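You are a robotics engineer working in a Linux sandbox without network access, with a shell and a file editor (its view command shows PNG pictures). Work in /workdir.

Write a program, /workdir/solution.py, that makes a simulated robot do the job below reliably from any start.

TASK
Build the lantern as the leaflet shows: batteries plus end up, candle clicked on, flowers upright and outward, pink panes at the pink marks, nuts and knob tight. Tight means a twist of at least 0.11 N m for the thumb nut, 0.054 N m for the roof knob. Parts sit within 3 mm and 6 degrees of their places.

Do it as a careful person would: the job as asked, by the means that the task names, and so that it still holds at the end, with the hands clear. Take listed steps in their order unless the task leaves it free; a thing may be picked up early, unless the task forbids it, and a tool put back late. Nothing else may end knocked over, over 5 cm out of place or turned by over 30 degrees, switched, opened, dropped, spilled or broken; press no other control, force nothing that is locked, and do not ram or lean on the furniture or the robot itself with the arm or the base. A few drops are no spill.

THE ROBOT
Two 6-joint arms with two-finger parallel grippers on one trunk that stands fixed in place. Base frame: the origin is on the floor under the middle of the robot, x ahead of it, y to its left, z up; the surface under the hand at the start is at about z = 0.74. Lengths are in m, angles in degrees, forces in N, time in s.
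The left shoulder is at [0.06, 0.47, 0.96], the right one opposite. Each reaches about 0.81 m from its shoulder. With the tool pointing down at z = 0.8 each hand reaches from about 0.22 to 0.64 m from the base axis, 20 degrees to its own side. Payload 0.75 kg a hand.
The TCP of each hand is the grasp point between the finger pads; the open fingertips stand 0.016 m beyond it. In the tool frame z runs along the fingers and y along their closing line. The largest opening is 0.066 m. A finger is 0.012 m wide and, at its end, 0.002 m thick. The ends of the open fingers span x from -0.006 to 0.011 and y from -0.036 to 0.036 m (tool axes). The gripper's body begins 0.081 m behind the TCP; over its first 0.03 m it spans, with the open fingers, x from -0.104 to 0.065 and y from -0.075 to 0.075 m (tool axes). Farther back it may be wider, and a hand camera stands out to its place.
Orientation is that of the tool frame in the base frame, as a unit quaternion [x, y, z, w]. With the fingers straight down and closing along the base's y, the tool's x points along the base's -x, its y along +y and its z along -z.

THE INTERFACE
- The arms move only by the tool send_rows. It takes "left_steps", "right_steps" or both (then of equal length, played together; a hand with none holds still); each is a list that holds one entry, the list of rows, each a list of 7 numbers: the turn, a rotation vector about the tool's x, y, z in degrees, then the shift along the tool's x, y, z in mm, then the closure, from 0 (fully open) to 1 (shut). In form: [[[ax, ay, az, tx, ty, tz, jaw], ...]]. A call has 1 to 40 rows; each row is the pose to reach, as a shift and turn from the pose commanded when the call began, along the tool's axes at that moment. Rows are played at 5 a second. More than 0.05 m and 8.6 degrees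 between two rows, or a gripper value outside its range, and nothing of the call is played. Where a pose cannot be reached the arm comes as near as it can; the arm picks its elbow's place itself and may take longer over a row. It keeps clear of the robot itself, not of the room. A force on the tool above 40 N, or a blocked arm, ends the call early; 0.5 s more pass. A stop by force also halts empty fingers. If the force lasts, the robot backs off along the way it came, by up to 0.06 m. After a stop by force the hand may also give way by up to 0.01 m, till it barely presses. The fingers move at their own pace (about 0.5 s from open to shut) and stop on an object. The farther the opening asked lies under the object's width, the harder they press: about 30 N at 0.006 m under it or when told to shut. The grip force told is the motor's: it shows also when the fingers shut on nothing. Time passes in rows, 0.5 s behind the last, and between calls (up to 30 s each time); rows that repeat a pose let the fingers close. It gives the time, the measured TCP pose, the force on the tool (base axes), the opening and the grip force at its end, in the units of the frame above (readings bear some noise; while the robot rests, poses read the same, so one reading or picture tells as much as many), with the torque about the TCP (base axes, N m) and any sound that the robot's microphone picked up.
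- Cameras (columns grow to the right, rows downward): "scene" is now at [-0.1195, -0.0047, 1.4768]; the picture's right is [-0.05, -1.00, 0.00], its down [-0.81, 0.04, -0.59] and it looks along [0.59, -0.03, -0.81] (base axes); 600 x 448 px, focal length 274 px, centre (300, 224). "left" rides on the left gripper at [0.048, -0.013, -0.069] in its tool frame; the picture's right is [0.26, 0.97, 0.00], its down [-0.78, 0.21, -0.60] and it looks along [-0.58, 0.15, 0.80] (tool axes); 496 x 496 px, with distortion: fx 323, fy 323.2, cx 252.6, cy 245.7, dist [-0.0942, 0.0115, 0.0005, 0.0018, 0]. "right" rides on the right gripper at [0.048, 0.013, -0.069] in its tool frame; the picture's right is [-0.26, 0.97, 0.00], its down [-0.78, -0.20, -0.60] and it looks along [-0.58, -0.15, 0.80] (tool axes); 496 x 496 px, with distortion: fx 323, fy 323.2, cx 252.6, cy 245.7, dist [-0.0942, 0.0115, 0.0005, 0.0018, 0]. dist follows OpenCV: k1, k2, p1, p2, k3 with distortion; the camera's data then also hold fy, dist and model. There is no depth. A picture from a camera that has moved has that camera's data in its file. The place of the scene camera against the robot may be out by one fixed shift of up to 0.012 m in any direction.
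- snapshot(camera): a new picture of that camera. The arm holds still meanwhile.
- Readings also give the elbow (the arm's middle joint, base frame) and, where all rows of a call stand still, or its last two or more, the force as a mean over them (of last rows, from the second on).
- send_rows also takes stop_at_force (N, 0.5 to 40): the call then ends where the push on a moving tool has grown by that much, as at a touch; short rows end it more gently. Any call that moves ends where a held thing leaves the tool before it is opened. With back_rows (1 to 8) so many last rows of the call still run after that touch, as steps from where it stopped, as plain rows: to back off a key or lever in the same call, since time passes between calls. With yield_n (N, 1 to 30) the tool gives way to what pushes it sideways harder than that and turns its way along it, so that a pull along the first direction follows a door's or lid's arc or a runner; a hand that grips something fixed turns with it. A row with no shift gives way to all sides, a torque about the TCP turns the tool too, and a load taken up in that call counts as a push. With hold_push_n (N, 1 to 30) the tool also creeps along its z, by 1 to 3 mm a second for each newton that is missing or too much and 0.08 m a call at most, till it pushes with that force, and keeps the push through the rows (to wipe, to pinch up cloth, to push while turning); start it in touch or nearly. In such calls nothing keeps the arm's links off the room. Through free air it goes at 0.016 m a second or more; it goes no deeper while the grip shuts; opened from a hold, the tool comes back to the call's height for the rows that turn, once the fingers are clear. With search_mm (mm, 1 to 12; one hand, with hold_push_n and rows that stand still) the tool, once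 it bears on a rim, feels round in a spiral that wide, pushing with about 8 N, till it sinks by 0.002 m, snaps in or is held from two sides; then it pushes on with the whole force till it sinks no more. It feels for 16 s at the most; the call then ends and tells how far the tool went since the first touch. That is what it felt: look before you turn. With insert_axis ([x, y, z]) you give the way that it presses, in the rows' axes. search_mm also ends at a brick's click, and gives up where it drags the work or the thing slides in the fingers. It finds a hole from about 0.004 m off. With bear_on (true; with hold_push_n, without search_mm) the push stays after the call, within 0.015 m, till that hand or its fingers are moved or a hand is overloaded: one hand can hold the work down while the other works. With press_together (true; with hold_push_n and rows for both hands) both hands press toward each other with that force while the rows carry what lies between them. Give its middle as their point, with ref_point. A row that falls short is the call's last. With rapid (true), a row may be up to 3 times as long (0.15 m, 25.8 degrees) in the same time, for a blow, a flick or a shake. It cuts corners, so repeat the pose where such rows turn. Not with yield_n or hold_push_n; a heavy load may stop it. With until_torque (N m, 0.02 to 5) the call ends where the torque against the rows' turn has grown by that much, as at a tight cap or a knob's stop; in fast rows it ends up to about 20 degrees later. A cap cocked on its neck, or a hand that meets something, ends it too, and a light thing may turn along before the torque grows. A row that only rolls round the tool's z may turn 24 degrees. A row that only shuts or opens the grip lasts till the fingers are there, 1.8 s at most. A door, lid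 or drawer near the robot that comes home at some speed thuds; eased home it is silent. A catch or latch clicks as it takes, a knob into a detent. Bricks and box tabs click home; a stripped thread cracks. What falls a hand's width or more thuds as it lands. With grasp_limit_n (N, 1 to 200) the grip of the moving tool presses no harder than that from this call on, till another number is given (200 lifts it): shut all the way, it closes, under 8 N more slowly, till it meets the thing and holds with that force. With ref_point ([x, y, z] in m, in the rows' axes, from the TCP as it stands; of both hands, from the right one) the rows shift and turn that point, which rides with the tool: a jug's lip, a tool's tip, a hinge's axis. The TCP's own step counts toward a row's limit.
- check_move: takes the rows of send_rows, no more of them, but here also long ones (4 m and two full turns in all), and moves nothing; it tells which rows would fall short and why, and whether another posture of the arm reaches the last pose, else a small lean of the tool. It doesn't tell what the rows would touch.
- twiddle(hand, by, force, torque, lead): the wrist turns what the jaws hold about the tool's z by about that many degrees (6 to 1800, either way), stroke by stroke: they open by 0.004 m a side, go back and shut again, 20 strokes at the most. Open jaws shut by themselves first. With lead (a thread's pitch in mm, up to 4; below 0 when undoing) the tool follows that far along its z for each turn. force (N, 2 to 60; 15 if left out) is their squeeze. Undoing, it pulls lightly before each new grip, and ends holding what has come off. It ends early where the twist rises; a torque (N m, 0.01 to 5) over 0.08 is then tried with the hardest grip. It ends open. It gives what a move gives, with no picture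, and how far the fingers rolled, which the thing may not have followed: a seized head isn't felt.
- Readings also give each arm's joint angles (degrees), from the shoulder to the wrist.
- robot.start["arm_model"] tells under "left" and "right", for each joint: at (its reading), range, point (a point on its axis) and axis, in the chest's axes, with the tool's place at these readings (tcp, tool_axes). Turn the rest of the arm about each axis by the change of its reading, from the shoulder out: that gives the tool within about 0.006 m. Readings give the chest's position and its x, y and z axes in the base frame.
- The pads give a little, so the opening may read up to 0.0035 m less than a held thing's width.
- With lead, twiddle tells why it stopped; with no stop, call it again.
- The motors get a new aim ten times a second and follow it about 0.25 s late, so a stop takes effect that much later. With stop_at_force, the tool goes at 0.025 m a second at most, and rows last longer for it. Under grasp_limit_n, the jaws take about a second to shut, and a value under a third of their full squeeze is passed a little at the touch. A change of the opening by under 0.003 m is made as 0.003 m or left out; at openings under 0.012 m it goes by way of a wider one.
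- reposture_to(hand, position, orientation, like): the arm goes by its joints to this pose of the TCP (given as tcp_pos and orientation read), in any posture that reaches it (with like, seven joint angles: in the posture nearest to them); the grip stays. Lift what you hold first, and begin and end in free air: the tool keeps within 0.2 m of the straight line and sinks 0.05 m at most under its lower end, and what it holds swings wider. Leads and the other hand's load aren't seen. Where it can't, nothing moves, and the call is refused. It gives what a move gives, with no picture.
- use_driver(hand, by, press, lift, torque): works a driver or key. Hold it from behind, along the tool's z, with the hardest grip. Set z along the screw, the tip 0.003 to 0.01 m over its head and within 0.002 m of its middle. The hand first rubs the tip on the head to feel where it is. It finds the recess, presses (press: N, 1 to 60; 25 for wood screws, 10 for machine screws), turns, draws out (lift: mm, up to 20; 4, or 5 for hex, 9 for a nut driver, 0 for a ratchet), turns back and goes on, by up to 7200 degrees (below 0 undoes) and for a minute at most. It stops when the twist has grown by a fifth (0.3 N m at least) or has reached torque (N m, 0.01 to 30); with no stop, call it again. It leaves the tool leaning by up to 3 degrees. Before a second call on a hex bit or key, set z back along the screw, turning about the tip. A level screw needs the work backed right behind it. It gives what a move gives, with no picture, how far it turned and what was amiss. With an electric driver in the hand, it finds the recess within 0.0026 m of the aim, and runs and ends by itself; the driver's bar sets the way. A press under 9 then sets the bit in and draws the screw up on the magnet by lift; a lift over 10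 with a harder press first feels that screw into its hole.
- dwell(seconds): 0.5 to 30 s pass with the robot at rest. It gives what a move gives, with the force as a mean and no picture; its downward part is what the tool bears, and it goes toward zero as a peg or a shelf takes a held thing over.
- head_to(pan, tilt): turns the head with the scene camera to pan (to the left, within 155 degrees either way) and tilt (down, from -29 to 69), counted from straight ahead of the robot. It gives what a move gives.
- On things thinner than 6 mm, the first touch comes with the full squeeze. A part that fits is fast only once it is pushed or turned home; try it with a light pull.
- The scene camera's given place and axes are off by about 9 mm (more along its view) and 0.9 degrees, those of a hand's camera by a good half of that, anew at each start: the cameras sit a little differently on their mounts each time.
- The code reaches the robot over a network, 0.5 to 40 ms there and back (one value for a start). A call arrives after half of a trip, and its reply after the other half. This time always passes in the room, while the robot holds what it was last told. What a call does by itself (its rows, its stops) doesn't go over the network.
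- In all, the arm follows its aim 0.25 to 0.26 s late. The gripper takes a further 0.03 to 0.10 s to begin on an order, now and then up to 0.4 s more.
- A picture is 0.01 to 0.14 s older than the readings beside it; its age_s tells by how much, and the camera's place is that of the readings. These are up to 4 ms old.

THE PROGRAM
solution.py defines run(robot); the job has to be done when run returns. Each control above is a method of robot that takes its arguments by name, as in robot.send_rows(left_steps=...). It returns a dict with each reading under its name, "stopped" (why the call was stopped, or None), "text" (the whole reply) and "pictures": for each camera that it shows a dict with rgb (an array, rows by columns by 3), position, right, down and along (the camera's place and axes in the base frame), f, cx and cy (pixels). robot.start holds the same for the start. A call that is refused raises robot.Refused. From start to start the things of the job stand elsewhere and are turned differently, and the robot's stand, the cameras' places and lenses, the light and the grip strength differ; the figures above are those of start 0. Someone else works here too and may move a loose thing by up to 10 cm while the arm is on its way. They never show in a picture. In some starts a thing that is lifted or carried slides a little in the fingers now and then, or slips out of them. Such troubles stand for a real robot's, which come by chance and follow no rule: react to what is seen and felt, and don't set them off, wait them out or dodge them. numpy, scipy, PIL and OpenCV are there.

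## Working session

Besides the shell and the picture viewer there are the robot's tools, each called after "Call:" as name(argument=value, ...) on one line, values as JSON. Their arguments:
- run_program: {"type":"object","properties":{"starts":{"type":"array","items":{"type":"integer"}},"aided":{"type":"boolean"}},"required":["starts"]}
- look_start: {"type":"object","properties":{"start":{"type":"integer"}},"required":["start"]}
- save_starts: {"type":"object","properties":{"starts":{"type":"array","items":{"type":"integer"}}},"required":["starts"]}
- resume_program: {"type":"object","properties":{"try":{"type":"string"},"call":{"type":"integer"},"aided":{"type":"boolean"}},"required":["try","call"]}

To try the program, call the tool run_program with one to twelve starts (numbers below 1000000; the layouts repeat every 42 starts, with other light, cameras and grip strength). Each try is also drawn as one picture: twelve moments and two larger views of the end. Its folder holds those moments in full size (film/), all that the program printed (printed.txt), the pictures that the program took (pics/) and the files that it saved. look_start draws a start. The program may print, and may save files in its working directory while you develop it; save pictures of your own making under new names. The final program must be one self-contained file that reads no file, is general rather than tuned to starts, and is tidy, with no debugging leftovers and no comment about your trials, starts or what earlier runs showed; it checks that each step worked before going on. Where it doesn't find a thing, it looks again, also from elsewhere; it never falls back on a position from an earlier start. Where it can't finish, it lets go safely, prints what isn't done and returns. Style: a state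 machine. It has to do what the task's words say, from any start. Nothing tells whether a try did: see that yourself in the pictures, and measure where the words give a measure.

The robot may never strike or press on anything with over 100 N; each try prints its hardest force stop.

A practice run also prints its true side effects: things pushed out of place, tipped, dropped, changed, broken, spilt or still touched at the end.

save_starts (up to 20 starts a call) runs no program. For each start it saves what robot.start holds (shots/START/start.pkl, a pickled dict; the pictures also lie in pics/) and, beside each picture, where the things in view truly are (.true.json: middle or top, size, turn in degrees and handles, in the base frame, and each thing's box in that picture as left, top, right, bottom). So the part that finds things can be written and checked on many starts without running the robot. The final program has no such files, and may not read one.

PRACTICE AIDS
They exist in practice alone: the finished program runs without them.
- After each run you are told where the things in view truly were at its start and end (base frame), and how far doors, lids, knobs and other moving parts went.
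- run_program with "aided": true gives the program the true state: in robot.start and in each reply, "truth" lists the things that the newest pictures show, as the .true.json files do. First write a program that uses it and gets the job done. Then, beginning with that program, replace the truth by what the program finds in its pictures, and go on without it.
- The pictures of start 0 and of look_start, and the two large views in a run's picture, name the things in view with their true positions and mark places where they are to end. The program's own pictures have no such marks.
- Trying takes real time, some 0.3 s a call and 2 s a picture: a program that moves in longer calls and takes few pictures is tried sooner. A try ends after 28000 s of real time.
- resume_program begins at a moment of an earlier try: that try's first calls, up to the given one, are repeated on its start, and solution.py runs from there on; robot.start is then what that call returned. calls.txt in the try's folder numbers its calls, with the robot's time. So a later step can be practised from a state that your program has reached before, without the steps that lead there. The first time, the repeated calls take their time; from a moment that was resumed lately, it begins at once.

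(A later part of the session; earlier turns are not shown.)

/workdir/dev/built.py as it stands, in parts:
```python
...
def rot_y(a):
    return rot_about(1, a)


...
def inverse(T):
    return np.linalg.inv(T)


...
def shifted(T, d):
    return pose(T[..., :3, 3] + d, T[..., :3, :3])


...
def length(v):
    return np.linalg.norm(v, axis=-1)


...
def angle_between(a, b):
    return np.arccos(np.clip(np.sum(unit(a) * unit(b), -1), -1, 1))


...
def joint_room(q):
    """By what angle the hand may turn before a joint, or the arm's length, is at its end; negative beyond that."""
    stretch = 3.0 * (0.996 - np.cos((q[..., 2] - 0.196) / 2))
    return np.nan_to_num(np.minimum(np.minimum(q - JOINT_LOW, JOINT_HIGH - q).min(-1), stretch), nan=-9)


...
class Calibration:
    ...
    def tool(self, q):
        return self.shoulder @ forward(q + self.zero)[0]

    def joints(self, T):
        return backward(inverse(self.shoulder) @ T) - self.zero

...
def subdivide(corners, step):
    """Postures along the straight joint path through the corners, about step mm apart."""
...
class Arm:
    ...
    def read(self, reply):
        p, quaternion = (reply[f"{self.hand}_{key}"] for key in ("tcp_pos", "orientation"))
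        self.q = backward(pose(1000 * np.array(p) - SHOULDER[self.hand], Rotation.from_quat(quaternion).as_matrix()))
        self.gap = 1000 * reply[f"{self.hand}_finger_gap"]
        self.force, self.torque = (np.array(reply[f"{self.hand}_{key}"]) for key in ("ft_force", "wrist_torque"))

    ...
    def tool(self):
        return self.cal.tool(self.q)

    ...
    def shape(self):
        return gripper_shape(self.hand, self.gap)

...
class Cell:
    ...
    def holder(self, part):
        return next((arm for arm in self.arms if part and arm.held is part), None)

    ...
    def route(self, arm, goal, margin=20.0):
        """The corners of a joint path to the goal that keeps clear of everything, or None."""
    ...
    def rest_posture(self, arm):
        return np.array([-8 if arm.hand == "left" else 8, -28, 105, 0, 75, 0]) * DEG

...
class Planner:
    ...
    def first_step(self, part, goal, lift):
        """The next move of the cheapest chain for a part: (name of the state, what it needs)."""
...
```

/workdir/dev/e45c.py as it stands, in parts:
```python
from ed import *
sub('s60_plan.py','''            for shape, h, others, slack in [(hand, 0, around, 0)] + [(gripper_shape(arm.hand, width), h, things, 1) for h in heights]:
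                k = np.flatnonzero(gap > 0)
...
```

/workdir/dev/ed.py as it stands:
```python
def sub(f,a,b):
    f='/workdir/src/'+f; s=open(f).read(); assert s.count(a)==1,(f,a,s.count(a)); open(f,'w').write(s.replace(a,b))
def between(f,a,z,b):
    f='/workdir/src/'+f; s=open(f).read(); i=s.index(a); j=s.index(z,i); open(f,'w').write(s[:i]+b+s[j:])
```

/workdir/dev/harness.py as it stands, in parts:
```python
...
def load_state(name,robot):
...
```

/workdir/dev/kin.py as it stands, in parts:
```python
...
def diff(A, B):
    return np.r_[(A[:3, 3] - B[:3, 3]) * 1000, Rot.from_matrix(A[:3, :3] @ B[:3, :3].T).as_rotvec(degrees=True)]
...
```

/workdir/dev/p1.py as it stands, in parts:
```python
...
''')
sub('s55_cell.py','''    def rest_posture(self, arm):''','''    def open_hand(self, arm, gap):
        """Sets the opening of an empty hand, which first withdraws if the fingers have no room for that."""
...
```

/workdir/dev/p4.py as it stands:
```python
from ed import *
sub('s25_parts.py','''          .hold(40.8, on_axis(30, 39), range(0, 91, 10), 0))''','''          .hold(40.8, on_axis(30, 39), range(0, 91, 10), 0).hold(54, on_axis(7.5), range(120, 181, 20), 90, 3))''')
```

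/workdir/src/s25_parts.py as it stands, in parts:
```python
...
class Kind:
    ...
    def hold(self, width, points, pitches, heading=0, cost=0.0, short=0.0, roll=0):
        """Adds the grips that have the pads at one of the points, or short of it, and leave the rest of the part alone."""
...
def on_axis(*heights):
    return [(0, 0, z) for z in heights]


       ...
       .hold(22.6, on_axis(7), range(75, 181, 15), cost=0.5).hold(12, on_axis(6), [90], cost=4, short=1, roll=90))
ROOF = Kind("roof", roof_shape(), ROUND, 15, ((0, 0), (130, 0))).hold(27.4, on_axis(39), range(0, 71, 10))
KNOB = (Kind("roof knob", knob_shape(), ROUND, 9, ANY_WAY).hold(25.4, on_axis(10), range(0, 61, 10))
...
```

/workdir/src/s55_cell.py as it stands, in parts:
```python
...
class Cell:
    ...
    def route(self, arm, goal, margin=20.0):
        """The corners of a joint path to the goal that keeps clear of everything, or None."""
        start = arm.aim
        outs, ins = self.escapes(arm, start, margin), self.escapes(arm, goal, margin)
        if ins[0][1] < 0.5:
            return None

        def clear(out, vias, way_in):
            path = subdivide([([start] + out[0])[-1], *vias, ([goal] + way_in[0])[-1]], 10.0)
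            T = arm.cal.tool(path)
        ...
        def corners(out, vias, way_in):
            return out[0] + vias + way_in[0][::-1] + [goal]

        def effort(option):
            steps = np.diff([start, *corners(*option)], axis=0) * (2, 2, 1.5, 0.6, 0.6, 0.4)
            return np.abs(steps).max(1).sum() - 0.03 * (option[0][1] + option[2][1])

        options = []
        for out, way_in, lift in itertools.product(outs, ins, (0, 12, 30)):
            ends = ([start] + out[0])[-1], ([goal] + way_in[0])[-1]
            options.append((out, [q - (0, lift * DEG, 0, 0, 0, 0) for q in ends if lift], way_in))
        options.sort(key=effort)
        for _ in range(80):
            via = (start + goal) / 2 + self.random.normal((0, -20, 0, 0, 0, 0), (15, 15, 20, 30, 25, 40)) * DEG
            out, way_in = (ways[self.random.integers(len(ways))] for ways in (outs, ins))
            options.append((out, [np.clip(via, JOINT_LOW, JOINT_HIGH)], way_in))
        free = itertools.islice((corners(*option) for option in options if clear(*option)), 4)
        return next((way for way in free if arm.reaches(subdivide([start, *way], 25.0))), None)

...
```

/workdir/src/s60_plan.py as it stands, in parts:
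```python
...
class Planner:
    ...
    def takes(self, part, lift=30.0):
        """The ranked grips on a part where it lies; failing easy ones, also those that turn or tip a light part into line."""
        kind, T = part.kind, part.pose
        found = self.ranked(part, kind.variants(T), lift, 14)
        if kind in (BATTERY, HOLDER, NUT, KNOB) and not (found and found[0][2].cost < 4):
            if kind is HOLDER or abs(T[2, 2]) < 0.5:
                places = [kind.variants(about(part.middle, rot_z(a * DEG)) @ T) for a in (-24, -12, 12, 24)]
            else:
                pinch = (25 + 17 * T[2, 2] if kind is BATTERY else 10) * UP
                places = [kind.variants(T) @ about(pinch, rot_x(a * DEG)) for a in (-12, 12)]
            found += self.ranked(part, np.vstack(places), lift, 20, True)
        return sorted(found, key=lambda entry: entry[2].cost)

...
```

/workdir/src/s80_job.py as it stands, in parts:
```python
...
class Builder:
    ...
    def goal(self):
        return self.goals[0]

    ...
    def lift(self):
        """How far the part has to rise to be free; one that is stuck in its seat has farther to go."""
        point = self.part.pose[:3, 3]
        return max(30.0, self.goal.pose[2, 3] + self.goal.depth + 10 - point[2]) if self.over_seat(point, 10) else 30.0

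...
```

```bash
cd /workdir/runs; grep -E "left the tool|jammed|jiggle" 04[45]_start*/printed.txt | cut -c1-150; cat ../src/s50_arm.py
```

```text
044_start110/printed.txt:   !! call 1035 stopped: stopped in row 19 (right hand): the held thing left the tool; the commanded pose is now the measured
044_start98/printed.txt:   !! call 1057 stopped: stopped in row 1 (left hand): the held thing left the tool; the commanded pose is now the measured on
045_start137/printed.txt:   !! call 656 stopped: stopped in row 7 (right hand): the held thing left the tool; the commanded pose is now the measured o
045_start140/printed.txt:   !! call 1787 stopped: stopped in row 23 (right hand): the held thing left the tool; the commanded pose is now the measured
045_start143/printed.txt:   !! call 1575 stopped: stopped in row 24 (right hand): the held thing left the tool; the commanded pose is now the measured
045_start143/printed.txt:   !! call 1660 stopped: stopped in row 18 (left hand): the held thing left the tool; the commanded pose is now the measured 
045_start144/printed.txt:  jiggle [ 0.57 -1.88  5.91]
045_start144/printed.txt:  jiggle [-1.54 -1.05  0.59]
045_start146/printed.txt:  jiggle [ 1.49 -1.26  5.47]
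045_start146/printed.txt:  jiggle [-0.51  0.56  2.74]
045_start161/printed.txt:   !! call 1584 stopped: stopped in row 8 (left hand): the held thing left the tool; the commanded pose is now the measured o
from s30_vision import *


# ---------------------------------------------------------------- moving an arm

STIFFNESS = np.array([80, 225, 240, 30, 80, 9]) * 1000.0


class Trouble(Exception):
    """A step did not go as planned."""


def travel(a, b):
    """How far the hand's farthest corner moves between tool poses."""
    corners = np.array([[0, 0, 60.0], [-100, 0, -90], [0, 75, -90], [0, -75, -90]])
    return length(apply(a, corners) - apply(b, corners)).max(-1)


def subdivide(corners, step):
    """Postures along the straight joint path through the corners, about step mm apart."""
    path = [corners[0]]
    for a, b in zip(corners, corners[1:]):
        T = forward(np.linspace(a, b, 5))[0]
        path += list(np.linspace(a, b, int(travel(T[:-1], T[1:]).sum() / step) + 2)[1:])


class Arm:
    """One arm: its readings, its calibration, and commands that allow for sag and friction.

    In a tight place its way_out holds the fingers' opening and the shift that get the hand free.
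    """

    def __init__(self, robot, hand):
        self.robot, self.hand, self.partner = robot, hand, None
        self.cal = Calibration(hand, np.eye(4))
        self.held, self.grip, self.width = None, None, 0.0
        self.way_out = None
        self.jaw = 0.0
        self.bias, self.side = np.zeros(6), np.zeros(6)
        self.friction = np.array([0.1, 0.75, 0.2, 0.1, 0.1, 0.1]) * DEG
        self.heard, self.astray = "", False
        self.read(robot.start)
        self.aim = self.q.copy()
        self.command = forward(self.q)[0]

    def read(self, reply):
        p, quaternion = (reply[f"{self.hand}_{key}"] for key in ("tcp_pos", "orientation"))
        self.q = backward(pose(1000 * np.array(p) - SHOULDER[self.hand], Rotation.from_quat(quaternion).as_matrix()))
        self.gap = 1000 * reply[f"{self.hand}_finger_gap"]
        self.force, self.torque = (np.array(reply[f"{self.hand}_{key}"]) for key in ("ft_force", "wrist_torque"))

    def call(self, control, **arguments):
        """Uses one of the robot's controls and takes both arms' readings from the reply."""
        reply = getattr(self.robot, control)(**arguments)
        self.read(reply)
        self.partner.read(reply)
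        self.heard += "".join(line for line in reply["text"].splitlines() if line.startswith("heard"))
        return reply

    @property
    def tool(self):
        return self.cal.tool(self.q)

    @property
    def empty(self):
        """Whether the fingers have shut farther than the held part allows."""
        return self.gap < max(self.width - 5, 0.4)

    @property
    def shape(self):
        return gripper_shape(self.hand, self.gap)

    def sag(self, q):
        wrist = length(forward(q)[1][3, :2])
        return np.array([0, 0.0022 * wrist, 0.5, 0, 0, 0]) * DEG + self.bias

    def rows(self, commands, jaws):
        """Poses (in the shoulder's frame, as read) and closures as the argument of send_rows."""
        steps, turn = [], np.zeros(3)
        for D, jaw in zip(inverse(self.command) @ np.array(commands), jaws):
            r = rot_log(D[:3, :3])
            turn = min((r, r - 2 * np.pi * unit(r)), key=lambda v: length(v - turn))
            steps.append([float(v) for v in (*turn / DEG, *D[:3, 3], jaw)])
        return {f"{self.hand}_steps": [steps]}

    def reaches(self, postures):
        """Asks the robot whether it would follow a path of postures to the end."""
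        picks = np.unique(np.linspace(0, len(postures) - 1, 36).astype(int))
        commands = [forward(q - self.sag(q))[0] for q in np.asarray(postures)[picks]]
        try:
            return "short" not in self.robot.check_move(**self.rows(commands, [self.jaw] * len(commands)))["text"]
        except self.robot.Refused:
            return False

    def send(self, commands, jaw=None, **options):
        """Plays poses as rows; returns why the robot stopped, or None."""
        jaws = np.broadcast_to(self.jaw if jaw is None else jaw, len(commands))
        rows, last = [], self.command
        for T, closure in zip(commands, jaws):
            x = offset(T, last)
            n = int(max(length(x[:3]) / 48, length(x[3:]) / (8.3 * DEG))) + 1
            rows += [(nudged(last, x * k / n), closure) for k in range(1, n + 1)]
            last = T
        for first in range(0, len(rows), 40):
            reply = self.call("send_rows", **self.rows(*zip(*rows[first:first + 40])), **options)
            self.command, self.jaw = rows[first:first + 40][-1]
            stopped = reply["stopped"] or ("out of reach" if "out of reach" in reply["text"] else None)
            if stopped:
                self.resume()
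                self.astray = True
            if self.held and self.empty:
                raise Trouble(f"the {self.held.kind.name} slipped out of the fingers")
            if stopped:
                return stopped
        return None

    def resume(self):
        """After the robot has set its own aim, takes the present posture as the one commanded."""
        self.aim, self.side = self.q.copy(), np.zeros(6)
        self.command = forward(self.q - self.sag(self.q))[0]

    def play(self, postures, strain=0.0):
        """Goes through postures, one per row, leading each moving joint by its friction and by a strain.

        When the shoulder starts the other way, its lead is changed over gently, or the arm would overshoot.
        """
        commands = []
        for q in postures:
            side = np.where(np.abs(q - self.aim) > 0.04 * DEG, np.sign(q - self.aim), self.side)
            leads = [(self.aim, self.side + share * (side - self.side)) for share in (0.6, 0.9) if not commands and side[1] != self.side[1]]
            commands += [forward(at - self.sag(at) + lead * self.friction + strain)[0] for at, lead in leads + [(q, side)]]
            self.aim, self.side = q, side
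        return self.send(commands + commands[-1:])

    def strain(self, point, force):
        """How far the joints give when the hand pushes down at a point with a force."""
        return -force * self.cal.by_joints(self.aim, point)[2] / STIFFNESS

    def adapt(self, before):
        """Learns sag and friction from where a slow move through free air came to rest."""
        miss = np.clip(self.q - self.aim, -DEG, DEG) * ((self.aim - before) * self.side > 0.5 * DEG)
        self.bias += 0.2 * miss
        self.friction = np.clip(self.friction - 0.15 * miss * self.side, 0, 1.2 * DEG)

    def sweep(self, path, speeds):
        """A move through free air along postures, each passed at its speed in mm a row, easing in and out."""
        T = forward(path)[0]
        turns = length(Rotation.from_matrix(T[1:, :3, :3] @ np.swapaxes(T[:-1, :3, :3], 1, 2)).as_rotvec())
        way = np.r_[0, np.cumsum(np.maximum(length(np.diff(T[:, :3, 3], axis=0)), turns / DEG * 5.5) / speeds[1:] + 1e-6)]
        n = int(way[-1]) + 3
        pace = np.minimum(np.minimum(np.arange(1, n + 1), np.arange(n, 0, -1)), 3) + 0.0
        marks = np.cumsum(pace) / pace.sum() * way[-1]
        return self.play(np.stack([np.interp(marks, way, path[:, j]) for j in range(6)], 1))

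    def glide(self, goal, step=8.0, free=False, partly=False):
        """A straight move, step mm a row; if partly will do, as far as the arm reaches."""
        before, start = self.aim, self.cal.tool(self.aim)
        x, n = offset(goal, start), int(travel(goal, start) / step) + 1
        postures = self.cal.joints(np.array([nudged(start, x * k / n) for k in range(1, n + 1)]))
        reached = np.cumprod(joint_room(postures) > -6 * DEG) > 0
        if not reached.all() and not partly:
            raise Trouble("the arm does not reach")
        stopped = self.play(postures[reached])
        if free and not stopped:
            self.adapt(before)
        return stopped

    def miss(self, goal, point):
        return apply(self.tool, point) - apply(goal, point)

    def settle(self, goal, point, tolerance=1.0, height=2.0, tries=4, correction=0.0):
        """Corrects the aim in free air until a point of the tool is read to be where the goal has it.

        Returns the correction, which is best kept for the next few millimetres.
        """
        correction = correction + np.zeros(3)
        for _ in range(tries):
            miss = self.miss(goal, point)
            miss *= np.r_[[length(miss[:2]) > tolerance] * 2, abs(miss[2]) > height]
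            if not miss.any():
                break
            correction -= 0.7 * miss
            if length(correction) > 10:
                raise Trouble(f"the {self.hand} hand is held back by something")
            if self.glide(shifted(goal, correction), 4.0):
                raise Trouble(f"the {self.hand} arm was stopped")
        return correction

    def relax(self):
        """Stops pushing on whatever the hand touches."""
        pushing = self.command
        self.resume()
        command, self.command = self.command, pushing
        self.send([command])

    def open_to(self, gap):
        """Sets the fingers' opening; if they meet something on their way apart, they give way to it."""
        jaw = float(np.clip(1 - gap / WIDEST, 0, 1))
        if abs(jaw - self.jaw) > 0.03:
            self.send([self.command] * 2, jaw)
            if self.gap < gap - 10:
                self.send([self.command] * 4, jaw)
            if self.gap < gap - 10:
                self.send([self.command] * 2, 1 - max(self.gap - 1, 0) / WIDEST)

    def shut(self, force=200):
        self.send([self.command] * 3, 1.0, grasp_limit_n=force)

    def repose(self, q):
        """Commands a posture outright, which also makes the commanded pose known again."""
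        self.aim, self.side, self.astray = q, np.zeros(6), False
        self.command = forward(q - self.sag(q))[0]
        self.call("reposture_to", hand=self.hand, position=list((self.command[:3, 3] + SHOULDER[self.hand]) / 1000),
                  orientation=list(Rotation.from_matrix(self.command[:3, :3]).as_quat()))
```

```bash
cd /workdir/dev; cat droptest.py; time python droptest.py 1 14 roof
```

```text
"""Plans for parts lying anyhow, anywhere, at their stage of the build."""
from plantest import *
import copy
rng=np.random.default_rng(int(sys.argv[1])); names=sys.argv[3:]
for it in range(int(sys.argv[2])):
    n=int(rng.integers(42)); b=layout(n); cell=b.cell; kind=KINDS[names[it%len(names)]]
    skip=rng.integers(sum(g.kind is kind for g in b.goals))
    while b.goal.kind is not kind or skip:
        skip-=b.goal.kind is kind
        c=cell.loose(b.goal.kind); p=next((p for p in c if p.pose is not None),c[0]); p.pose,p.built=b.goal.pose,True; b.advance()
    part=next((p for p in cell.loose(kind) if p.pose is not None),None)
    if not part: continue
    things=[t for t in cell.things([part]) if t is not cell.ground]; c0=part.middle
    for _ in range(200):
        r=int(rng.integers(1,len(kind.rests))) if kind is not ROOF and rng.random()<.75 else 0
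        c=c0*(1,1,0)*rng.uniform(.6,1)+np.r_[rng.normal(0,35,2),0]
        T=pose(c,rot_z(rng.uniform(0,7))@kind.rests[r])@pose(-kind.middle); sk=apply(T,part.shape.skin); fl=b.finder.floor(sk)
        if np.ptp(fl)>0 or fl[0]>1 or c[0]<-235: continue
        T=shifted(T,(fl[0]-sk[:,2].min())*UP)
        if clearance(part.shape,T,things)[0]<.5: continue
        d=rot_z(rng.uniform(0,7))[:,0]; g=clearance(part.shape,shifted(T,np.arange(0,40,1.)[:,None]*d),things)
        touch=(g<.5).any()
        if touch: T=shifted(T,d*(np.argmax(g<.5)-1))
        break
    part.pose=T; b.goal.part=part; t=time.time(); goal=b.goal; out=[]
    while b.goals and goal in b.goals and len(out)<5: out+=simulate(b,1)
    print(n,kind.name,'rest',r,'touch' if touch else '',apply(T,kind.middle).round(),' '.join(out),f'{time.time()-t:.0f}s',flush=True)
leaflet 0.56 [201.3   13.47   0.15   0.01  -0.13  -0.4 ]Traceback (most recent call last):
  File "/workdir/dev/droptest.py", line 6, in <module>
    n=int(rng.integers(42)); b=layout(n); cell=b.cell; kind=KINDS[names[it%len(names)]]
                                                            ~~~~~^^^^^^^^^^^^^^^^^^^^^^
KeyError: 'roof'

real	0m1.468s
user	0m2.388s
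sys	0m0.056s
```

```bash
cd /workdir/dev; cat > t_route.py <<'EOF'
from harness import *
import re,os
class R:
    n=0
    class Refused(Exception): pass
    def check_move(s,**k): return {'text':'ok'}
for d in sorted(glob.glob('/workdir/runs/045_start*')):
    txt=open(d+'/printed.txt').read(); run=os.path.basename(d); res=[]
    for m in re.finditer(r'\[(\d+)\] plan ('+sys.argv[1]+r')\n  chain [^\n]* place',txt):
        b=load_state(f'{d}/ck{m[1]}.pkl',R()); cell=b.cell; arm=cell.holder(b.part)
        if not arm: continue
        name,stance=b.planner.first_step(b.part,b.goal,b.lift()); goal=b.goal
        variant = inverse(shifted(goal.pose, goal.drop * UP)) @ stance.part_pose
        q=arm.cal.joints(shifted(goal.pose @ variant, (goal.drop+goal.rise) * UP) @ inverse(arm.grip))
        arm.partner.q=arm.partner.aim=cell.rest_posture(arm.partner)
        c=cell.route(arm,q)
        if not c: res.append('none'); continue
        path=subdivide([arm.aim,*c],10); T=arm.cal.tool(path)@arm.grip
        res.append((int(T[:,2,3].max()-max(T[0,2,3],T[-1,2,3])),int(length(np.diff(T[:,:3,3],axis=0)).sum()),int(T[:,0,3].min()-min(T[0,0,3],T[-1,0,3]))))
    print(run,res)
EOF
python t_route.py roof; python t_route.py "corner post"
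```

```text
045_start126 [(171, 558, -24)]
045_start132 [(148, 529, -26)]
045_start136 [(90, 454, 0)]
045_start137 [(165, 519, 0)]
045_start139 [(156, 545, 0)]
045_start140 [(154, 528, -10)]
045_start143 [(178, 566, 0)]
045_start144 [(160, 524, 0)]
045_start145 [(224, 747, -37)]
045_start146 [(63, 411, 0)]
045_start161 [(172, 745, -80)]
045_start164 [(176, 673, -26)]
045_start126 [(165, 799, 0), (90, 577, -30), (40, 532, -29), (81, 652, -57)]
045_start132 [(86, 532, 0), (90, 580, -30), (99, 492, 0), (81, 505, -57)]
045_start136 [(64, 426, 0), (90, 521, -29), (40, 359, 0), (82, 506, -57)]
045_start137 [(59, 422, 0), (90, 518, -29), (39, 279, 0), (16, 466, -37)]
045_start139 [(60, 427, -1), (36, 458, -12), (40, 357, 0), (81, 502, -57)]
045_start140 [(81, 572, -89), (0, 251, 0), (32, 558, -51), (0, 380, -69)]
045_start143 [(34, 615, -116), (40, 428, -52), (0, 245, 0), (100, 568, -26), (6, 324, -39)]
045_start144 [(39, 339, 0), (0, 304, 0), (159, 648, -9), (1, 252, -5)]
045_start145 [(90, 482, -29), (0, 255, 0), (40, 351, 0), (90, 453, -30)]
045_start146 [(157, 626, -9), (177, 713, -20), (100, 487, 0), (81, 506, -57)]
045_start161 [(37, 449, -9), (0, 255, 0), (100, 473, 0), (81, 505, -57)]
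045_start164 [(14, 507, -63), (0, 247, 0), (40, 315, 0), (32, 506, -22)]
```

```bash
cd /workdir/dev; sed -i 's/if kind is not ROOF and rng.random()<.75 else 0/if rng.random()<.75 else 0/' droptest.py; python - <<'EOF'
from ed import *
sub('s25_parts.py','''.hold(27.4, on_axis(39), range(0, 71, 10))''','''.hold(27.4, on_axis(39), range(0, 71, 10)).hold(27.4, on_axis(40), (80, 90, 100), cost=3)''')
EOF
python - <<'EOF'
import sys; sys.path.insert(0,'/workdir/dev')
from harness import *
print([(int(round(angle_between(T[:3,2],-UP)/DEG)),T[:3,0].round(1)) for T in ROOF.tools])
# resting tilt
for t in range(100,181,5):
    P=(ROOF.shape.skin-(0,0,14))@rot_y(t*DEG).T; print(t,(-P[:,2].min()).round(1),ROOF.shape.skin[P[:,2].argmin()].round())
EOF
time python droptest.py 1 14 "lantern roof"
```

```text
[(0, array([-1.,  0.,  0.])), (0, array([ 1., -0.,  0.])), (10, array([-1. ,  0. , -0.2])), (10, array([ 1. , -0. ,  0.2])), (20, array([-0.9,  0. , -0.3])), (20, array([ 0.9, -0. ,  0.3])), (30, array([-0.9,  0. , -0.5])), (30, array([ 0.9, -0. ,  0.5])), (40, array([-0.8,  0. , -0.6])), (40, array([ 0.8, -0. ,  0.6])), (50, array([-0.6,  0. , -0.8])), (50, array([ 0.6, -0. ,  0.8])), (60, array([-0.5,  0. , -0.9])), (60, array([ 0.5, -0. ,  0.9])), (70, array([-0.3,  0. , -0.9])), (70, array([ 0.3, -0. ,  0.9])), (80, array([-0.2,  0. , -1. ])), (80, array([ 0.2, -0. ,  1. ])), (90, array([-0.,  0., -1.])), (90, array([ 0., -0.,  1.])), (100, array([ 0.2,  0. , -1. ]))]
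100 44.2 [46.  0.  8.]
105 42.8 [46.  0.  8.]
110 41.1 [46.  0.  8.]
115 39.1 [46.  0.  8.]
120 36.7 [46.  0.  8.]
125 34.1 [46.  0.  8.]
130 31.3 [46.  0.  8.]
135 32.3 [14.  0. 46.]
140 33.3 [14.  0. 46.]
145 34.4 [ 3.  0. 54.]
150 36.1 [ 3.  0. 54.]
155 37.5 [ 3.  0. 54.]
160 38.6 [ 3.  0. 54.]
165 39.4 [ 3.  0. 54.]
170 39.9 [ 3.  0. 54.]
175 40.1 [ 3.  0. 54.]
180 40.0 [-3.  0. 54.]
leaflet 0.56 [201.3   13.47   0.15   0.01  -0.13  -0.4 ]
19 roof rest 1  [-105.  109.   31.] roof:9.1L(6) 1s
leaflet 0.65 [209.73  20.73  -0.2    0.04   0.4   16.55]
21 roof rest 1  [-92. 148.  31.] roof:FAIL[-92. 148.  31.]found no way to bring the roof to its place 0s
leaflet 0.52 [169.97 -15.54   0.01  -0.01   0.03   0.86]
22 roof rest 1  [-95. 161.  31.] roof:1.1L 0s
leaflet 0.84 [208.2   60.23  -0.56  -0.08   0.84  -2.03]
34 roof rest 1  [-94. 171.  31.] roof:FAIL[-94. 171.  31.]found no way to bring the roof to its place 1s
leaflet 0.56 [201.3   13.47   0.15   0.01  -0.13  -0.4 ]
19 roof rest 1  [-150.  112.   31.] roof:5.7L 0s
leaflet 0.73 [214.61  78.79   0.08   0.03  -0.25 -13.29]
38 roof rest 1  [-124.  147.   31.] roof:7.9L(4) 1s
leaflet 0.54 [187.15  20.26  -0.15  -0.     0.03  -7.72]
23 roof rest 1  [ 53. 272.  31.] roof:1.0L 1s
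leaflet 0.78 [176.51  58.96  -0.12   0.04   0.29   6.99]
17 roof rest 1  [-125.  113.   31.] roof:2.4L 0s
leaflet 0.55 [193.59 -11.17  -0.22   0.03   0.19  -3.02]
20 roof rest 1  [-148.  126.   31.] roof:FAIL[-148.  126.   31.]found no way to bring the roof to its place 2s
leaflet 0.58 [184.88  43.12  -0.03  -0.01   0.09  -3.5 ]
27 roof rest 1 touch [ 33. 108.  31.] roof:FAIL[ 33. 108.  31.]found no way to bring the roof to its place 0s
leaflet 0.88 [232.5   19.57   0.11  -0.01  -0.07   8.99]
40 roof rest 1  [-129.  124.   31.] roof:5.1L 0s
leaflet 0.61 [204.28  56.     0.26  -0.01  -0.2   -1.54]
12 roof rest 1 touch [-153.   82.   31.] roof:1.8L 0s
leaflet 0.56 [147.93  -5.9   -0.07  -0.    -0.05  -0.36]
37 roof rest 1  [ 42. 275.  31.] roof:3.4L 1s
leaflet 0.8 [226.8    9.35   0.18   0.    -0.21  -5.42]
18 roof rest 0  [-111.  174.   15.] roof:0.7L 0s
real	0m21.018s
user	0m32.033s
sys	0m0.152s
```

```bash
cd /workdir/dev; python - <<'EOF'
from ed import *
sub('s60_plan.py','''        if kind in (BATTERY, HOLDER, NUT, KNOB) and not (found and found[0][2].cost < 4):
            if kind is HOLDER or abs(T[2, 2]) < 0.5:''','''        if kind in (BATTERY, HOLDER, NUT, ROOF, KNOB) and not (found and found[0][2].cost < 4):
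            if kind in (HOLDER, ROOF) or abs(T[2, 2]) < 0.5:''')
sub('s55_cell.py','''        """The corners of a joint path to the goal that keeps clear of everything, or None."""''','''        """The corners of a joint path to the goal that keeps clear of everything, or None; a part is carried level if it can be."""''')
sub('s55_cell.py','''        for out, way_in, lift in itertools.product(outs, ins, (0, 12, 30)):
            ends = ([start] + out[0])[-1], ([goal] + way_in[0])[-1]
            options.append((out, [q - (0, lift * DEG, 0, 0, 0, 0) for q in ends if lift], way_in))
''','''        for out, way_in in itertools.product(outs, ins):
            ends = np.array([([start] + out[0])[-1], ([goal] + way_in[0])[-1]])
            options += [(out, [q - (0, lift * DEG, 0, 0, 0, 0) for q in ends if lift], way_in) for lift in (0, 12, 30)]
            for rise in (0, 25) if arm.held else ():
                T = arm.cal.tool(ends)
                T[:, 2, 3] = T[:, 2, 3].max() + rise
                level = arm.cal.joints(T)
                options += [(out, list(level), way_in)] * bool(joint_room(level).min() > 0 and np.abs(level - ends).max() < 70 * DEG)
''')
EOF
time python t_route.py roof; time python t_route.py "corner post"; python droptest.py 1 14 "lantern roof" | grep -v leaflet
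```

```text
045_start126 [(62, 497, -61)]
045_start132 [(36, 400, 0)]
045_start136 [(36, 463, 0)]
045_start137 [(62, 441, -1)]
045_start139 [(55, 469, 0)]
045_start140 [(25, 336, -8)]
045_start143 [(100, 541, 0)]
045_start144 [(36, 342, 0)]
045_start145 [(125, 628, -4)]
045_start146 [(27, 408, 0)]
045_start161 [(125, 775, -57)]
045_start164 [(176, 673, -26)]
045_start126 [(100, 651, 0), (36, 585, -12), (40, 532, -29), (81, 652, -57)]
045_start132 [(32, 495, 0), (36, 589, -12), (99, 492, 0), (22, 446, -37)]
045_start136 [(64, 426, 0), (38, 524, -11), (40, 359, 0), (22, 445, -37)]
045_start137 [(59, 422, 0), (37, 521, -11), (39, 279, 0), (16, 466, -37)]
045_start139 [(60, 427, -1), (36, 458, -12), (40, 357, 0), (21, 443, -37)]
045_start140 [(81, 595, -39), (0, 251, 0), (40, 579, -34), (0, 380, -69)]
045_start143 [(82, 584, -29), (40, 428, -52), (0, 245, 0), (40, 576, -34), (6, 324, -39)]
045_start144 [(39, 339, 0), (0, 304, 0), (43, 518, 0), (1, 252, -5)]
045_start145 [(36, 480, -11), (0, 255, 0), (40, 351, 0), (90, 453, -30)]
045_start146 [(31, 491, 0), (36, 590, -12), (100, 487, 0), (23, 445, -37)]
045_start161 [(37, 487, -9), (0, 255, 0), (100, 473, 0), (22, 443, -37)]
045_start164 [(14, 507, -63), (0, 247, 0), (40, 315, 0), (32, 506, -22)]
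19 roof rest 1  [-105.  109.   31.] roof:7.2L(7) 1s
21 roof rest 1  [-92. 148.  31.] roof:FAIL[-92. 148.  31.]found no way to bring the roof to its place 0s
22 roof rest 1  [-95. 161.  31.] roof:1.1L 0s
34 roof rest 1  [-94. 171.  31.] roof:FAIL[-94. 171.  31.]found no way to bring the roof to its place 1s
19 roof rest 1  [-150.  112.   31.] roof:5.7L 0s
38 roof rest 1  [-124.  147.   31.] roof:7.9L(4) 1s
23 roof rest 1  [ 53. 272.  31.] roof:1.0L 1s
17 roof rest 1  [-125.  113.   31.] roof:2.4L 0s
20 roof rest 1  [-148.  126.   31.] roof:8.5R(6) 1s
27 roof rest 1 touch [ 33. 108.  31.] roof:4.8L(4) 1s
40 roof rest 1  [-129.  124.   31.] roof:5.1L 0s
12 roof rest 1 touch [-153.   82.   31.] roof:1.8L 1s
37 roof rest 1  [ 42. 275.  31.] roof:3.4L 1s
18 roof rest 0  [-111.  174.   15.] roof:0.7L 1s
real	0m8.680s
user	0m8.789s
sys	0m0.052s

real	0m13.826s
user	0m13.962s
sys	0m0.036s
```

```bash
cd /workdir/runs; for s in 139 140 146 161 164 136; do echo "== $s"; grep -n -B7 -A3 -E "^Trouble: (no free|the arm does not|the .* held back|the blue|the top frame)" 045_start$s/printed.txt | grep -v "^--" | cut -c1-170 | grep -v "  seen"; done | head -170
```

```text
== 139
438-   ?? call 876 right hand (row 15: the arm would meet the robot's body; short by 0.003 m and 6.0 degrees; no clear p
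439-   ?? call 877 right hand (row 14: the arm would meet the robot's body; short by 0.004 m and 0.0 degrees; no clear p
440-   ?? call 878 right hand (row 15: the arm would meet the robot's body; short by 0.003 m and 7.0 degrees; no clear p
441-   ?? call 879 right hand (row 12: the arm would meet the robot's body; short by 0.001 m and 6.0 degrees; no clear p
442-   ?? call 880 right hand (row 15: the arm would meet the robot's body; short by 0.003 m and 6.0 degrees; no clear p
443-   ?? call 881 right hand (row 15: the arm would meet the robot's body; short by 0.003 m and 7.0 degrees; no clear p
444-   ?? call 882 right hand (row 16: the arm would meet the robot's body; short by 0.003 m and 7.0 degrees; no clear p
445:Trouble: no free way for the right arm
446-[882] recover thumb nut
447-[882] choose thumb nut
448-  time 2433 cpu 93
493-   ?? call 1094 right hand (row 31: the arm would meet the robot's body; short by 0.014 m and 0.0 degrees; no clear p
494-   ?? call 1095 right hand (row 29: the arm would meet the robot's body; short by 0.014 m and 0.0 degrees; no clear p
495-   ?? call 1096 right hand (row 30: the arm would meet the robot's body; short by 0.014 m and 0.0 degrees; no clear p
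496-   ?? call 1097 right hand (row 25: the arm would meet the robot's body; short by 0.007 m and 6.0 degrees; no clear p
497-   ?? call 1098 right hand (row 25: the arm would meet the robot's body; short by 0.009 m and 0.0 degrees; no clear p
498-   ?? call 1099 right hand (row 29: the arm would meet the robot's body; short by 0.006 m and 5.0 degrees; no clear p
499-   ?? call 1100 right hand (row 28: the arm would meet the robot's body; short by 0.01 m and 0.0 degrees; no clear po
500:Trouble: no free way for the right arm
501-[1100] recover thumb nut
502-[1100] choose thumb nut
503-  time 3109 cpu 108
== 140
281-  approach miss [-0.11  0.17 -1.86]
282-  gap 1.8 of 3.0
283-  in hand [0.5  0.75] [-1.46  0.51  2.75  0.1   0.63 -0.12] wide [{'r': None, 'b': None}, {'r': None, 'b': 72}] [ 1.88  1.64 -0.13]
284-[502] plan pink pane
285-  chain 3.39 place right 24
286-[502] place pink pane
287-  in hand [0.7  0.82] [-1.56 -0.4   1.21 -0.02 -0.32  0.36] wide [{'r': None, 'b': None}, {'r': 90, 'b': 72}] [ 1.85  1.66 -0.13]
288:Trouble: the right hand is held back by something
289-[512] recover pink pane
290-  in hand [0.77] [-0.19 -0.09  0.21 -0.01 -0.13 -0.01] wide [{'r': None, 'b': None}] [ 1.85  1.66 -0.13]
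291-[515] plan pink pane
292-  chain 7.15 place right 24
293-[515] place pink pane
294-  in hand [0.74 0.75] [ 0.32 -0.   -0.03  0.01  0.16  0.02] wide [{'r': None, 'b': None}, {'r': 89, 'b': 70}] [ 1.82  1.67 -0.12]
295:Trouble: the arm does not reach
296-[523] recover pink pane
297-  in hand [0.76] [-0.31 -0.03  0.09 -0.01 -0.2  -0.02] wide [{'r': None, 'b': None}] [ 1.82  1.67 -0.12]
298-[526] plan pink pane
381-  in hand [0.59 0.61] [-0.17  0.13 -0.11 -0.04 -1.12 -0.43] wide [{'r': None, 'b': None}, {'r': 79, 'b': 63}] [2.34 1.72 0.14]
382-  hover miss [-0.28  0.39  0.15] [0. 0. 0.]
383-  hover miss [-0.08 -0.17 -0.25] [0.45 0.57 0.  ]
384-  entered [10.14 -4.   -0.78]
385-  entered [ 7.63 -1.87  0.25]
386-  entered [ 7.4  -1.45  0.64]
387-  entered [ 6.84 -1.93  1.55]
388:Trouble: the blue pane does not go in
389-[694] recover blue pane
390-  in hand [0.67] [ 3.49  0.46  0.29 -0.03 -2.61 -0.99] wide [{'r': None, 'b': None}] [2.05 2.18 0.16]
391-[695] plan blue pane
415-  in hand [0.6  0.61] [-0.1   0.29  0.1  -0.22 -0.48 -1.03] wide [{'r': None, 'b': None}, {'r': 80, 'b': 65}] [1.74 1.91 0.05]
416-  hover miss [-0.63  0.57  0.94] [0. 0. 0.]
417-  hover miss [-0.34 -0.1  -0.86] [-0.78 -0.43  0.  ]
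418-  entered [3.69 0.72 3.16]
419-  entered [ 3.52 -3.26  2.72]
420-  entered [ 3.66 -1.83  3.08]
421-  entered [ 3.45 -0.78  3.15]
422:Trouble: the blue pane does not go in
423-[744] recover blue pane
424-  in hand [0.6] [ 4.26 -0.01  0.01  0.64 -5.26 -0.38] wide [{'r': None, 'b': None}] [1.87 2.17 0.09]
425-[745] plan blue pane
== 146
335-  gap 1.9 of 3.0
336-  in hand [0.65] [-0.16 -0.13 -0.02 -0.08 -0.23  0.29] wide [{'r': 62, 'b': 57}] [ 0.36  0.38 -0.05]
337-[562] plan blue pane
338-  chain 1.68 place right 24
339-[562] place blue pane
340-  in hand [0.54 0.58] [-1.67 -0.01 -0.52  0.06 -4.06 -0.3 ] wide [{'r': None, 'b': None}, {'r': 81, 'b': 67}] [ 0.34  0.45 -0.07]
341-  hover miss [-0.02 -0.59  1.94] [-2.42  0.5  -0.  ]
342:Trouble: the right hand is held back by something
343-[574] recover blue pane
344-  in hand [0.64] [ 0.46 -0.03  0.34 -0.05 -5.97 -0.14] wide [{'r': None, 'b': None}] [ 0.34  0.45 -0.07]
345-[577] plan blue pane
349-  hover miss [ 0.33 -0.59 -1.27] [ 1.84 -0.21  0.  ]
350-  hover miss [-0.57  0.04 -0.54] [ 2.29 -0.45  0.  ]
351-  entered [0.57 1.29 1.58]
352-  entered [0.37 1.   1.78]
353-  entered [-0.2  -1.53  1.77]
354-  entered [0.56 0.75 1.94]
355-  in hand [0.58 0.58] [ 0.17  0.05  0.17  0.06 -0.75 -0.16] wide [{'r': None, 'b': None}, {'r': 82, 'b': 67}] [ 0.62  0.5  -0.13]
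356:Trouble: the arm does not reach
357-[599] recover blue pane
358-  in hand [0.58] [ 0.41 -0.03  0.44 -0.06 -0.12  0.07] wide [{'r': None, 'b': None}] [ 0.62  0.5  -0.13]
359-[602] plan blue pane
363-  hover miss [ 0.52 -0.01  0.14] [ 2.1  -0.22  0.  ]
364-  hover miss [ 0.45  0.06 -1.58] [ 1.05 -0.11  0.  ]
365-  entered [1.19 2.06 0.51]
366-  entered [ 0.13 -0.9   1.48]
367-  entered [0.31 0.04 1.87]
368-  entered [-0.27 -0.57  1.14]
369-  in hand [0.54 0.57] [ 0.   -0.    0.02 -0.09 -0.87  0.14] wide [{'r': None, 'b': None}, {'r': 82, 'b': 69}] [ 0.68  0.41 -0.17]
370:Trouble: the arm does not reach
371-[620] recover blue pane
372-  in hand [0.56] [-0.25 -0.05  0.12  0.03  0.01 -0.02] wide [{'r': None, 'b': None}] [ 0.68  0.41 -0.17]
373-[623] plan blue pane
== 161
571-   ?? call 1563 left hand  (row 21: the arm would meet the robot's body; short by 0.007 m and 0.0 degrees; no clear p
572-   ?? call 1564 left hand  (row 21: the arm would meet the robot's body; short by 0.007 m and 0.0 degrees; no clear p
573-   ?? call 1565 left hand  (row 22: the arm would meet the robot's body; short by 0.007 m and 0.0 degrees; no clear p
574-   ?? call 1566 left hand  (row 14: the arm would meet the robot's body; short by 0.005 m and 6.0 degrees; no clear p
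575-   ?? call 1567 left hand  (row 18: the arm would meet the robot's body; short by 0.006 m and 7.0 degrees; no clear p
576-   ?? call 1568 left hand  (row 18: the arm would meet the robot's body; short by 0.006 m and 7.0 degrees; no clear p
577-   ?? call 1569 left hand  (row 17: the arm would meet the robot's body; short by 0.013 m and 0.0 degrees; no clear p
578:Trouble: no free way for the left arm
579-[1569] recover roof
580-[1569] choose roof
581-  time 4628 cpu 134
== 164
531-   ?? call 1281 right hand (row 22: the arm would meet the robot's body; short by 0.014 m and 0.0 degrees; no clear p
532-   ?? call 1282 right hand (row 23: the arm would meet the robot's body; short by 0.015 m and 0.0 degrees; no clear p
533-   ?? call 1283 right hand (row 24: the arm would meet the robot's body; short by 0.014 m and 0.0 degrees; no clear p
534-   ?? call 1284 right hand (row 20: the arm would meet the robot's body; short by 0.005 m and 0.0 degrees; no clear p
535-   ?? call 1285 right hand (row 21: the arm would meet the robot's body; short by 0.004 m and 0.0 degrees; no clear p
536-   ?? call 1286 right hand (row 21: the arm would meet the robot's body; short by 0.004 m and 0.0 degrees; no clear p
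537-   ?? call 1287 right hand (row 21: the arm would meet the robot's body; short by 0.005 m and 0.0 degrees; no clear p
538:Trouble: no free way for the right arm
539-[1287] recover thumb nut
540-[1287] choose thumb nut
541-  time 3512 cpu 119
== 136
386-  hover miss [-0.03  0.13  0.45] [-0.64 -0.89  0.  ]
387-  entered [ 0.19 -0.61 -5.12]
388-  down -4.0 [ 0.48 -0.67  2.91]
389-[671] verify top frame
390-  seat (array([0.71, 0.7 ]), array([-0.09, -1.53,  3.5 , -0.06,  3.35,  0.  ]))
391-  seat (array([0.77, 0.68]), array([ 0.12, -0.99,  3.54,  0.04,  3.25,  0.05]))
392-  seated [ 0.12 -0.99  3.54  0.04  3.25  0.05] base [ 0.77 -0.01  0.07]
393:Trouble: the top frame is not seated
394-[681] recover top frame
395-[681] choose top frame
396-  time 1514 cpu 78
```

```bash
cd /workdir/runs; sed -n '262,455p' 045_start140/printed.txt | sed -E "s/\[\{'r'.*//" | cut -c1-120 | grep -v "hover miss"
```

```text
  seen [   3. -180.   56.] [('pane', 79, 100, 2, 2), ('pane', 79, 100, 2, 2)]
[459] plan pink pane
  chain 15.12 hand_over right 24
[459] pick pink pane
  before grasp 0.84 121 [-0.1   0.49 -0.    0.12  0.05  0.06]
  approach miss [0.52 0.13 0.23]
  gap 1.8 of 3.0
  in hand [0.79] [ 0.04 -0.02  0.45 -0.12  0.26  0.18] wide 
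[471] plan pink pane
  chain 14.95 hand_over  24
[471] hand_over pink pane
  in hand [0.78 0.83] [ 0.38  0.02 -0.31  0.12  0.01 -0.15] wide 
  approach miss [ 0.21  0.89 -0.53]
  gap 1.8 of 3.0
  in hand [0.79 0.85] [ 0.66 -0.05 -0.02  0.1  -0.51 -0.04] wide 
[485] plan pink pane
  chain 8.4 hand_over  24
[485] hand_over pink pane
  in hand [0.71 0.64] [-1.3  -0.36  1.72 -0.29 -3.35 -0.04] wide 
  approach miss [-0.11  0.17 -1.86]
  gap 1.8 of 3.0
  in hand [0.5  0.75] [-1.46  0.51  2.75  0.1   0.63 -0.12] wide 
[502] plan pink pane
  chain 3.39 place right 24
[502] place pink pane
  in hand [0.7  0.82] [-1.56 -0.4   1.21 -0.02 -0.32  0.36] wide 
Trouble: the right hand is held back by something
[512] recover pink pane
  in hand [0.77] [-0.19 -0.09  0.21 -0.01 -0.13 -0.01] wide 
[515] plan pink pane
  chain 7.15 place right 24
[515] place pink pane
  in hand [0.74 0.75] [ 0.32 -0.   -0.03  0.01  0.16  0.02] wide 
Trouble: the arm does not reach
[523] recover pink pane
  in hand [0.76] [-0.31 -0.03  0.09 -0.01 -0.2  -0.02] wide 
[526] plan pink pane
  chain 9.96 place right 36
[526] place pink pane
  in hand [0.71 0.69] [ 0.28  0.03 -0.25  0.02  0.16  0.01] wide 
  entered [ 1.61 -0.47 -5.2 ]
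  entered [  0.9   -1.44 -10.18]
  in hand [0.74 0.65] [-0.17 -0.1   0.69 -0.06 -0.13 -0.  ] wide 
  down 92.8 [ 0.65 -0.04 -4.59]
  down 77.6 [ 0.17 -0.12 -4.57]
  down 62.4 [-0.04 -0.54 -4.86]
  down 47.2 [ 0.03 -0.29 -4.11]
  down 32.0 [-0.31 -0.85 -8.26]
[551] verify pink pane
  seat (array([0.74]), array([-0.02,  0.81,  4.9 , -1.54, -3.33, -2.27]))
  seat (array([0.95, 0.95]), array([-0.04,  0.  ,  0.3 ,  0.09, -0.1 , -0.41]))
  seated [-0.04  0.    0.3   0.09 -0.1  -0.41] base [1.83 1.51 0.  ]
[562] advance pink pane
[562] choose 
  time 1228 cpu 65
[562] inspect blue pane
  seen [   3. -310.   56.] [('pane', 71, 100, 2, 2), ('pane', 71, 100, 2, 2)]
[568] plan blue pane
  chain 0.68 place right 24
[568] pick blue pane
  before grasp 0.76 84 [ 0.62 -0.08 -0.02  0.38 -0.04 -0.16]
  approach miss [0.85 1.63 0.66]
  gap 1.8 of 3.0
  in hand [0.73] [ 1.1   0.09 -0.51  0.18 -0.34  0.12] wide 
[584] plan blue pane
  chain 0.3 place right 24
[584] place blue pane
  in hand [0.75 0.78] [-0.42  0.01  0.05 -0.13 -0.35 -0.27] wide 
  entered [-1.87  1.09 -8.85]
  entered [-0.39  1.67 -6.66]
  in hand [0.69 0.71] [-0.03 -0.08  0.03  0.04  0.13  0.17] wide 
  down 90.4 [ 0.26  0.89 -3.6 ]
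  down 72.8 [-0.98  1.25 -3.84]
  down 55.2 [-1.27  0.93 -2.75]
  down 37.6 [-0.01  0.88 -3.52]
  down 20.0 [-1.04  1.14 -7.47]
[613] verify blue pane
  seat (array([0.79, 0.95]), array([ 0.01,  0.41, -0.02, -0.17, -0.64,  0.13]))
  seated [ 0.01  0.41 -0.02 -0.17 -0.64  0.13] base [ 1.7   1.63 -0.12]
[615] advance blue pane
[615] choose 
  time 1387 cpu 70
[615] inspect blue pane
  seen [  73. -310.   56.] [('pane', 77, 90, 2, 3), ('pane', 77, 90, 2, 3)]
[624] plan blue pane
  chain 1.98 place right 24
[624] pick blue pane
  before grasp 0.82 64 [ 0.36  0.09 -0.05  0.05  0.03 -0.02]
  approach miss [-0.27 -0.52  0.65]
  gap 1.8 of 3.0
  in hand [0.79] [ 0.02 -0.01  0.55  0.17  0.4   0.06] wide 
[640] plan blue pane
  chain 1.05 place right 24
[640] place blue pane
  in hand [0.54 0.63] [-1.74 -0.08 -0.8  -0.17 -0.11  0.09] wide 
  entered [0.74 2.44 1.77]
  entered [-0.22 -0.42  1.68]
  entered [0.65 2.39 1.68]
  entered [-0.92 -1.6   1.6 ]
  in hand [0.56 0.65] [-0.12  0.24 -0.32 -0.34 -0.97  0.19] wide 
  entered [ 4.79 -1.04  1.87]
  entered [ 5.38 -3.6   1.86]
  entered [ 5.02 -0.96  1.52]
  entered [ 4.69 -0.45  1.49]
  in hand [0.58 0.63] [-0.22 -0.11  0.5  -0.06  1.57  0.27] wide 
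  entered [0.61 2.   2.06]
  entered [-0.84 -0.32  1.53]
  entered [-0.09  3.61  1.99]
  entered [-0.89 -2.07  0.98]
  in hand [0.59 0.61] [-0.17  0.13 -0.11 -0.04 -1.12 -0.43] wide 
  entered [10.14 -4.   -0.78]
  entered [ 7.63 -1.87  0.25]
  entered [ 7.4  -1.45  0.64]
  entered [ 6.84 -1.93  1.55]
Trouble: the blue pane does not go in
[694] recover blue pane
  in hand [0.67] [ 3.49  0.46  0.29 -0.03 -2.61 -0.99] wide 
[695] plan blue pane
  chain 4.96 place right 24
[695] place blue pane
  in hand [0.56 0.63] [-3.47 -0.53 -0.14  0.4   3.25  0.83] wide 
  entered [-0.3   2.98  1.25]
  entered [-0.85  0.15  1.22]
  entered [-0.82  0.32  1.35]
  entered [-0.87 -0.23  1.22]
  in hand [0.61 0.63] [-0.21 -0.07 -0.49  0.   -0.53  0.07] wide 
  entered [3.57 0.44 1.98]
  entered [ 3.85 -2.73  2.33]
  entered [ 3.51 -2.81  1.55]
  entered [3.07 0.09 1.41]
  in hand [0.53 0.62] [-0.69 -0.06  0.22 -0.02  1.73  0.45] wide 
  entered [0.7 2.1 1.9]
  entered [-1.41  1.09  1.87]
  entered [-0.51 -0.83  1.78]
  entered [0.   2.37 2.08]
  in hand [0.6  0.61] [-0.1   0.29  0.1  -0.22 -0.48 -1.03] wide 
  entered [3.69 0.72 3.16]
  entered [ 3.52 -3.26  2.72]
  entered [ 3.66 -1.83  3.08]
  entered [ 3.45 -0.78  3.15]
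Trouble: the blue pane does not go in
[744] recover blue pane
  in hand [0.6] [ 4.26 -0.01  0.01  0.64 -5.26 -0.38] wide 
[745] plan blue pane
  chain 8.83 place right 24
[745] place blue pane
  in hand [0.59 0.54] [ 0.23 -0.33  1.75 -0.38  7.01  1.2 ] wide 
  entered [ 1.05  0.19 -2.6 ]
  entered [ 0.37 -0.53 -2.89]
  entered [-0.39  0.67 -2.79]
  entered [-0.29 -0.26 -3.  ]
  entered [ 1.3   0.26 -6.65]
  in hand [0.66 0.78] [ 5.92  0.01  1.82  0.38 -0.29 -0.86] wide 
  down 90.4 [0.58 0.54 0.14]
  down 72.8 [ 0.89  0.1  -1.33]
  down 55.2 [ 0.45  0.24 -1.18]
  down 37.6 [ 0.4   0.12 -2.17]
  down 20.0 [ 0.07 -0.01 -4.19]
[775] verify blue pane
  seat (array([0.64, 0.97]), array([-0.  ,  0.25,  0.47, -0.17, -0.04,  0.3 ]))
  seated [-0.    0.25  0.47 -0.17 -0.04  0.3 ] base [1.52 1.74 0.03]
[777] advance blue pane
[777] choose 
  time 1899 cpu 78
[777] inspect pink pane
  seen [  73. -180.   56.] [('pane', 80, 100, 2, 3), ('pane', 80, 100, 2, 3)]
[786] plan pink pane
  chain 0.8 place right 24
[786] pick pink pane
  before grasp 0.76 124 [-0.2   0.47 -0.06 -0.06  0.14  0.05]
  approach miss [ 0.48 -0.87 -0.24]
  gap 1.8 of 3.0
```

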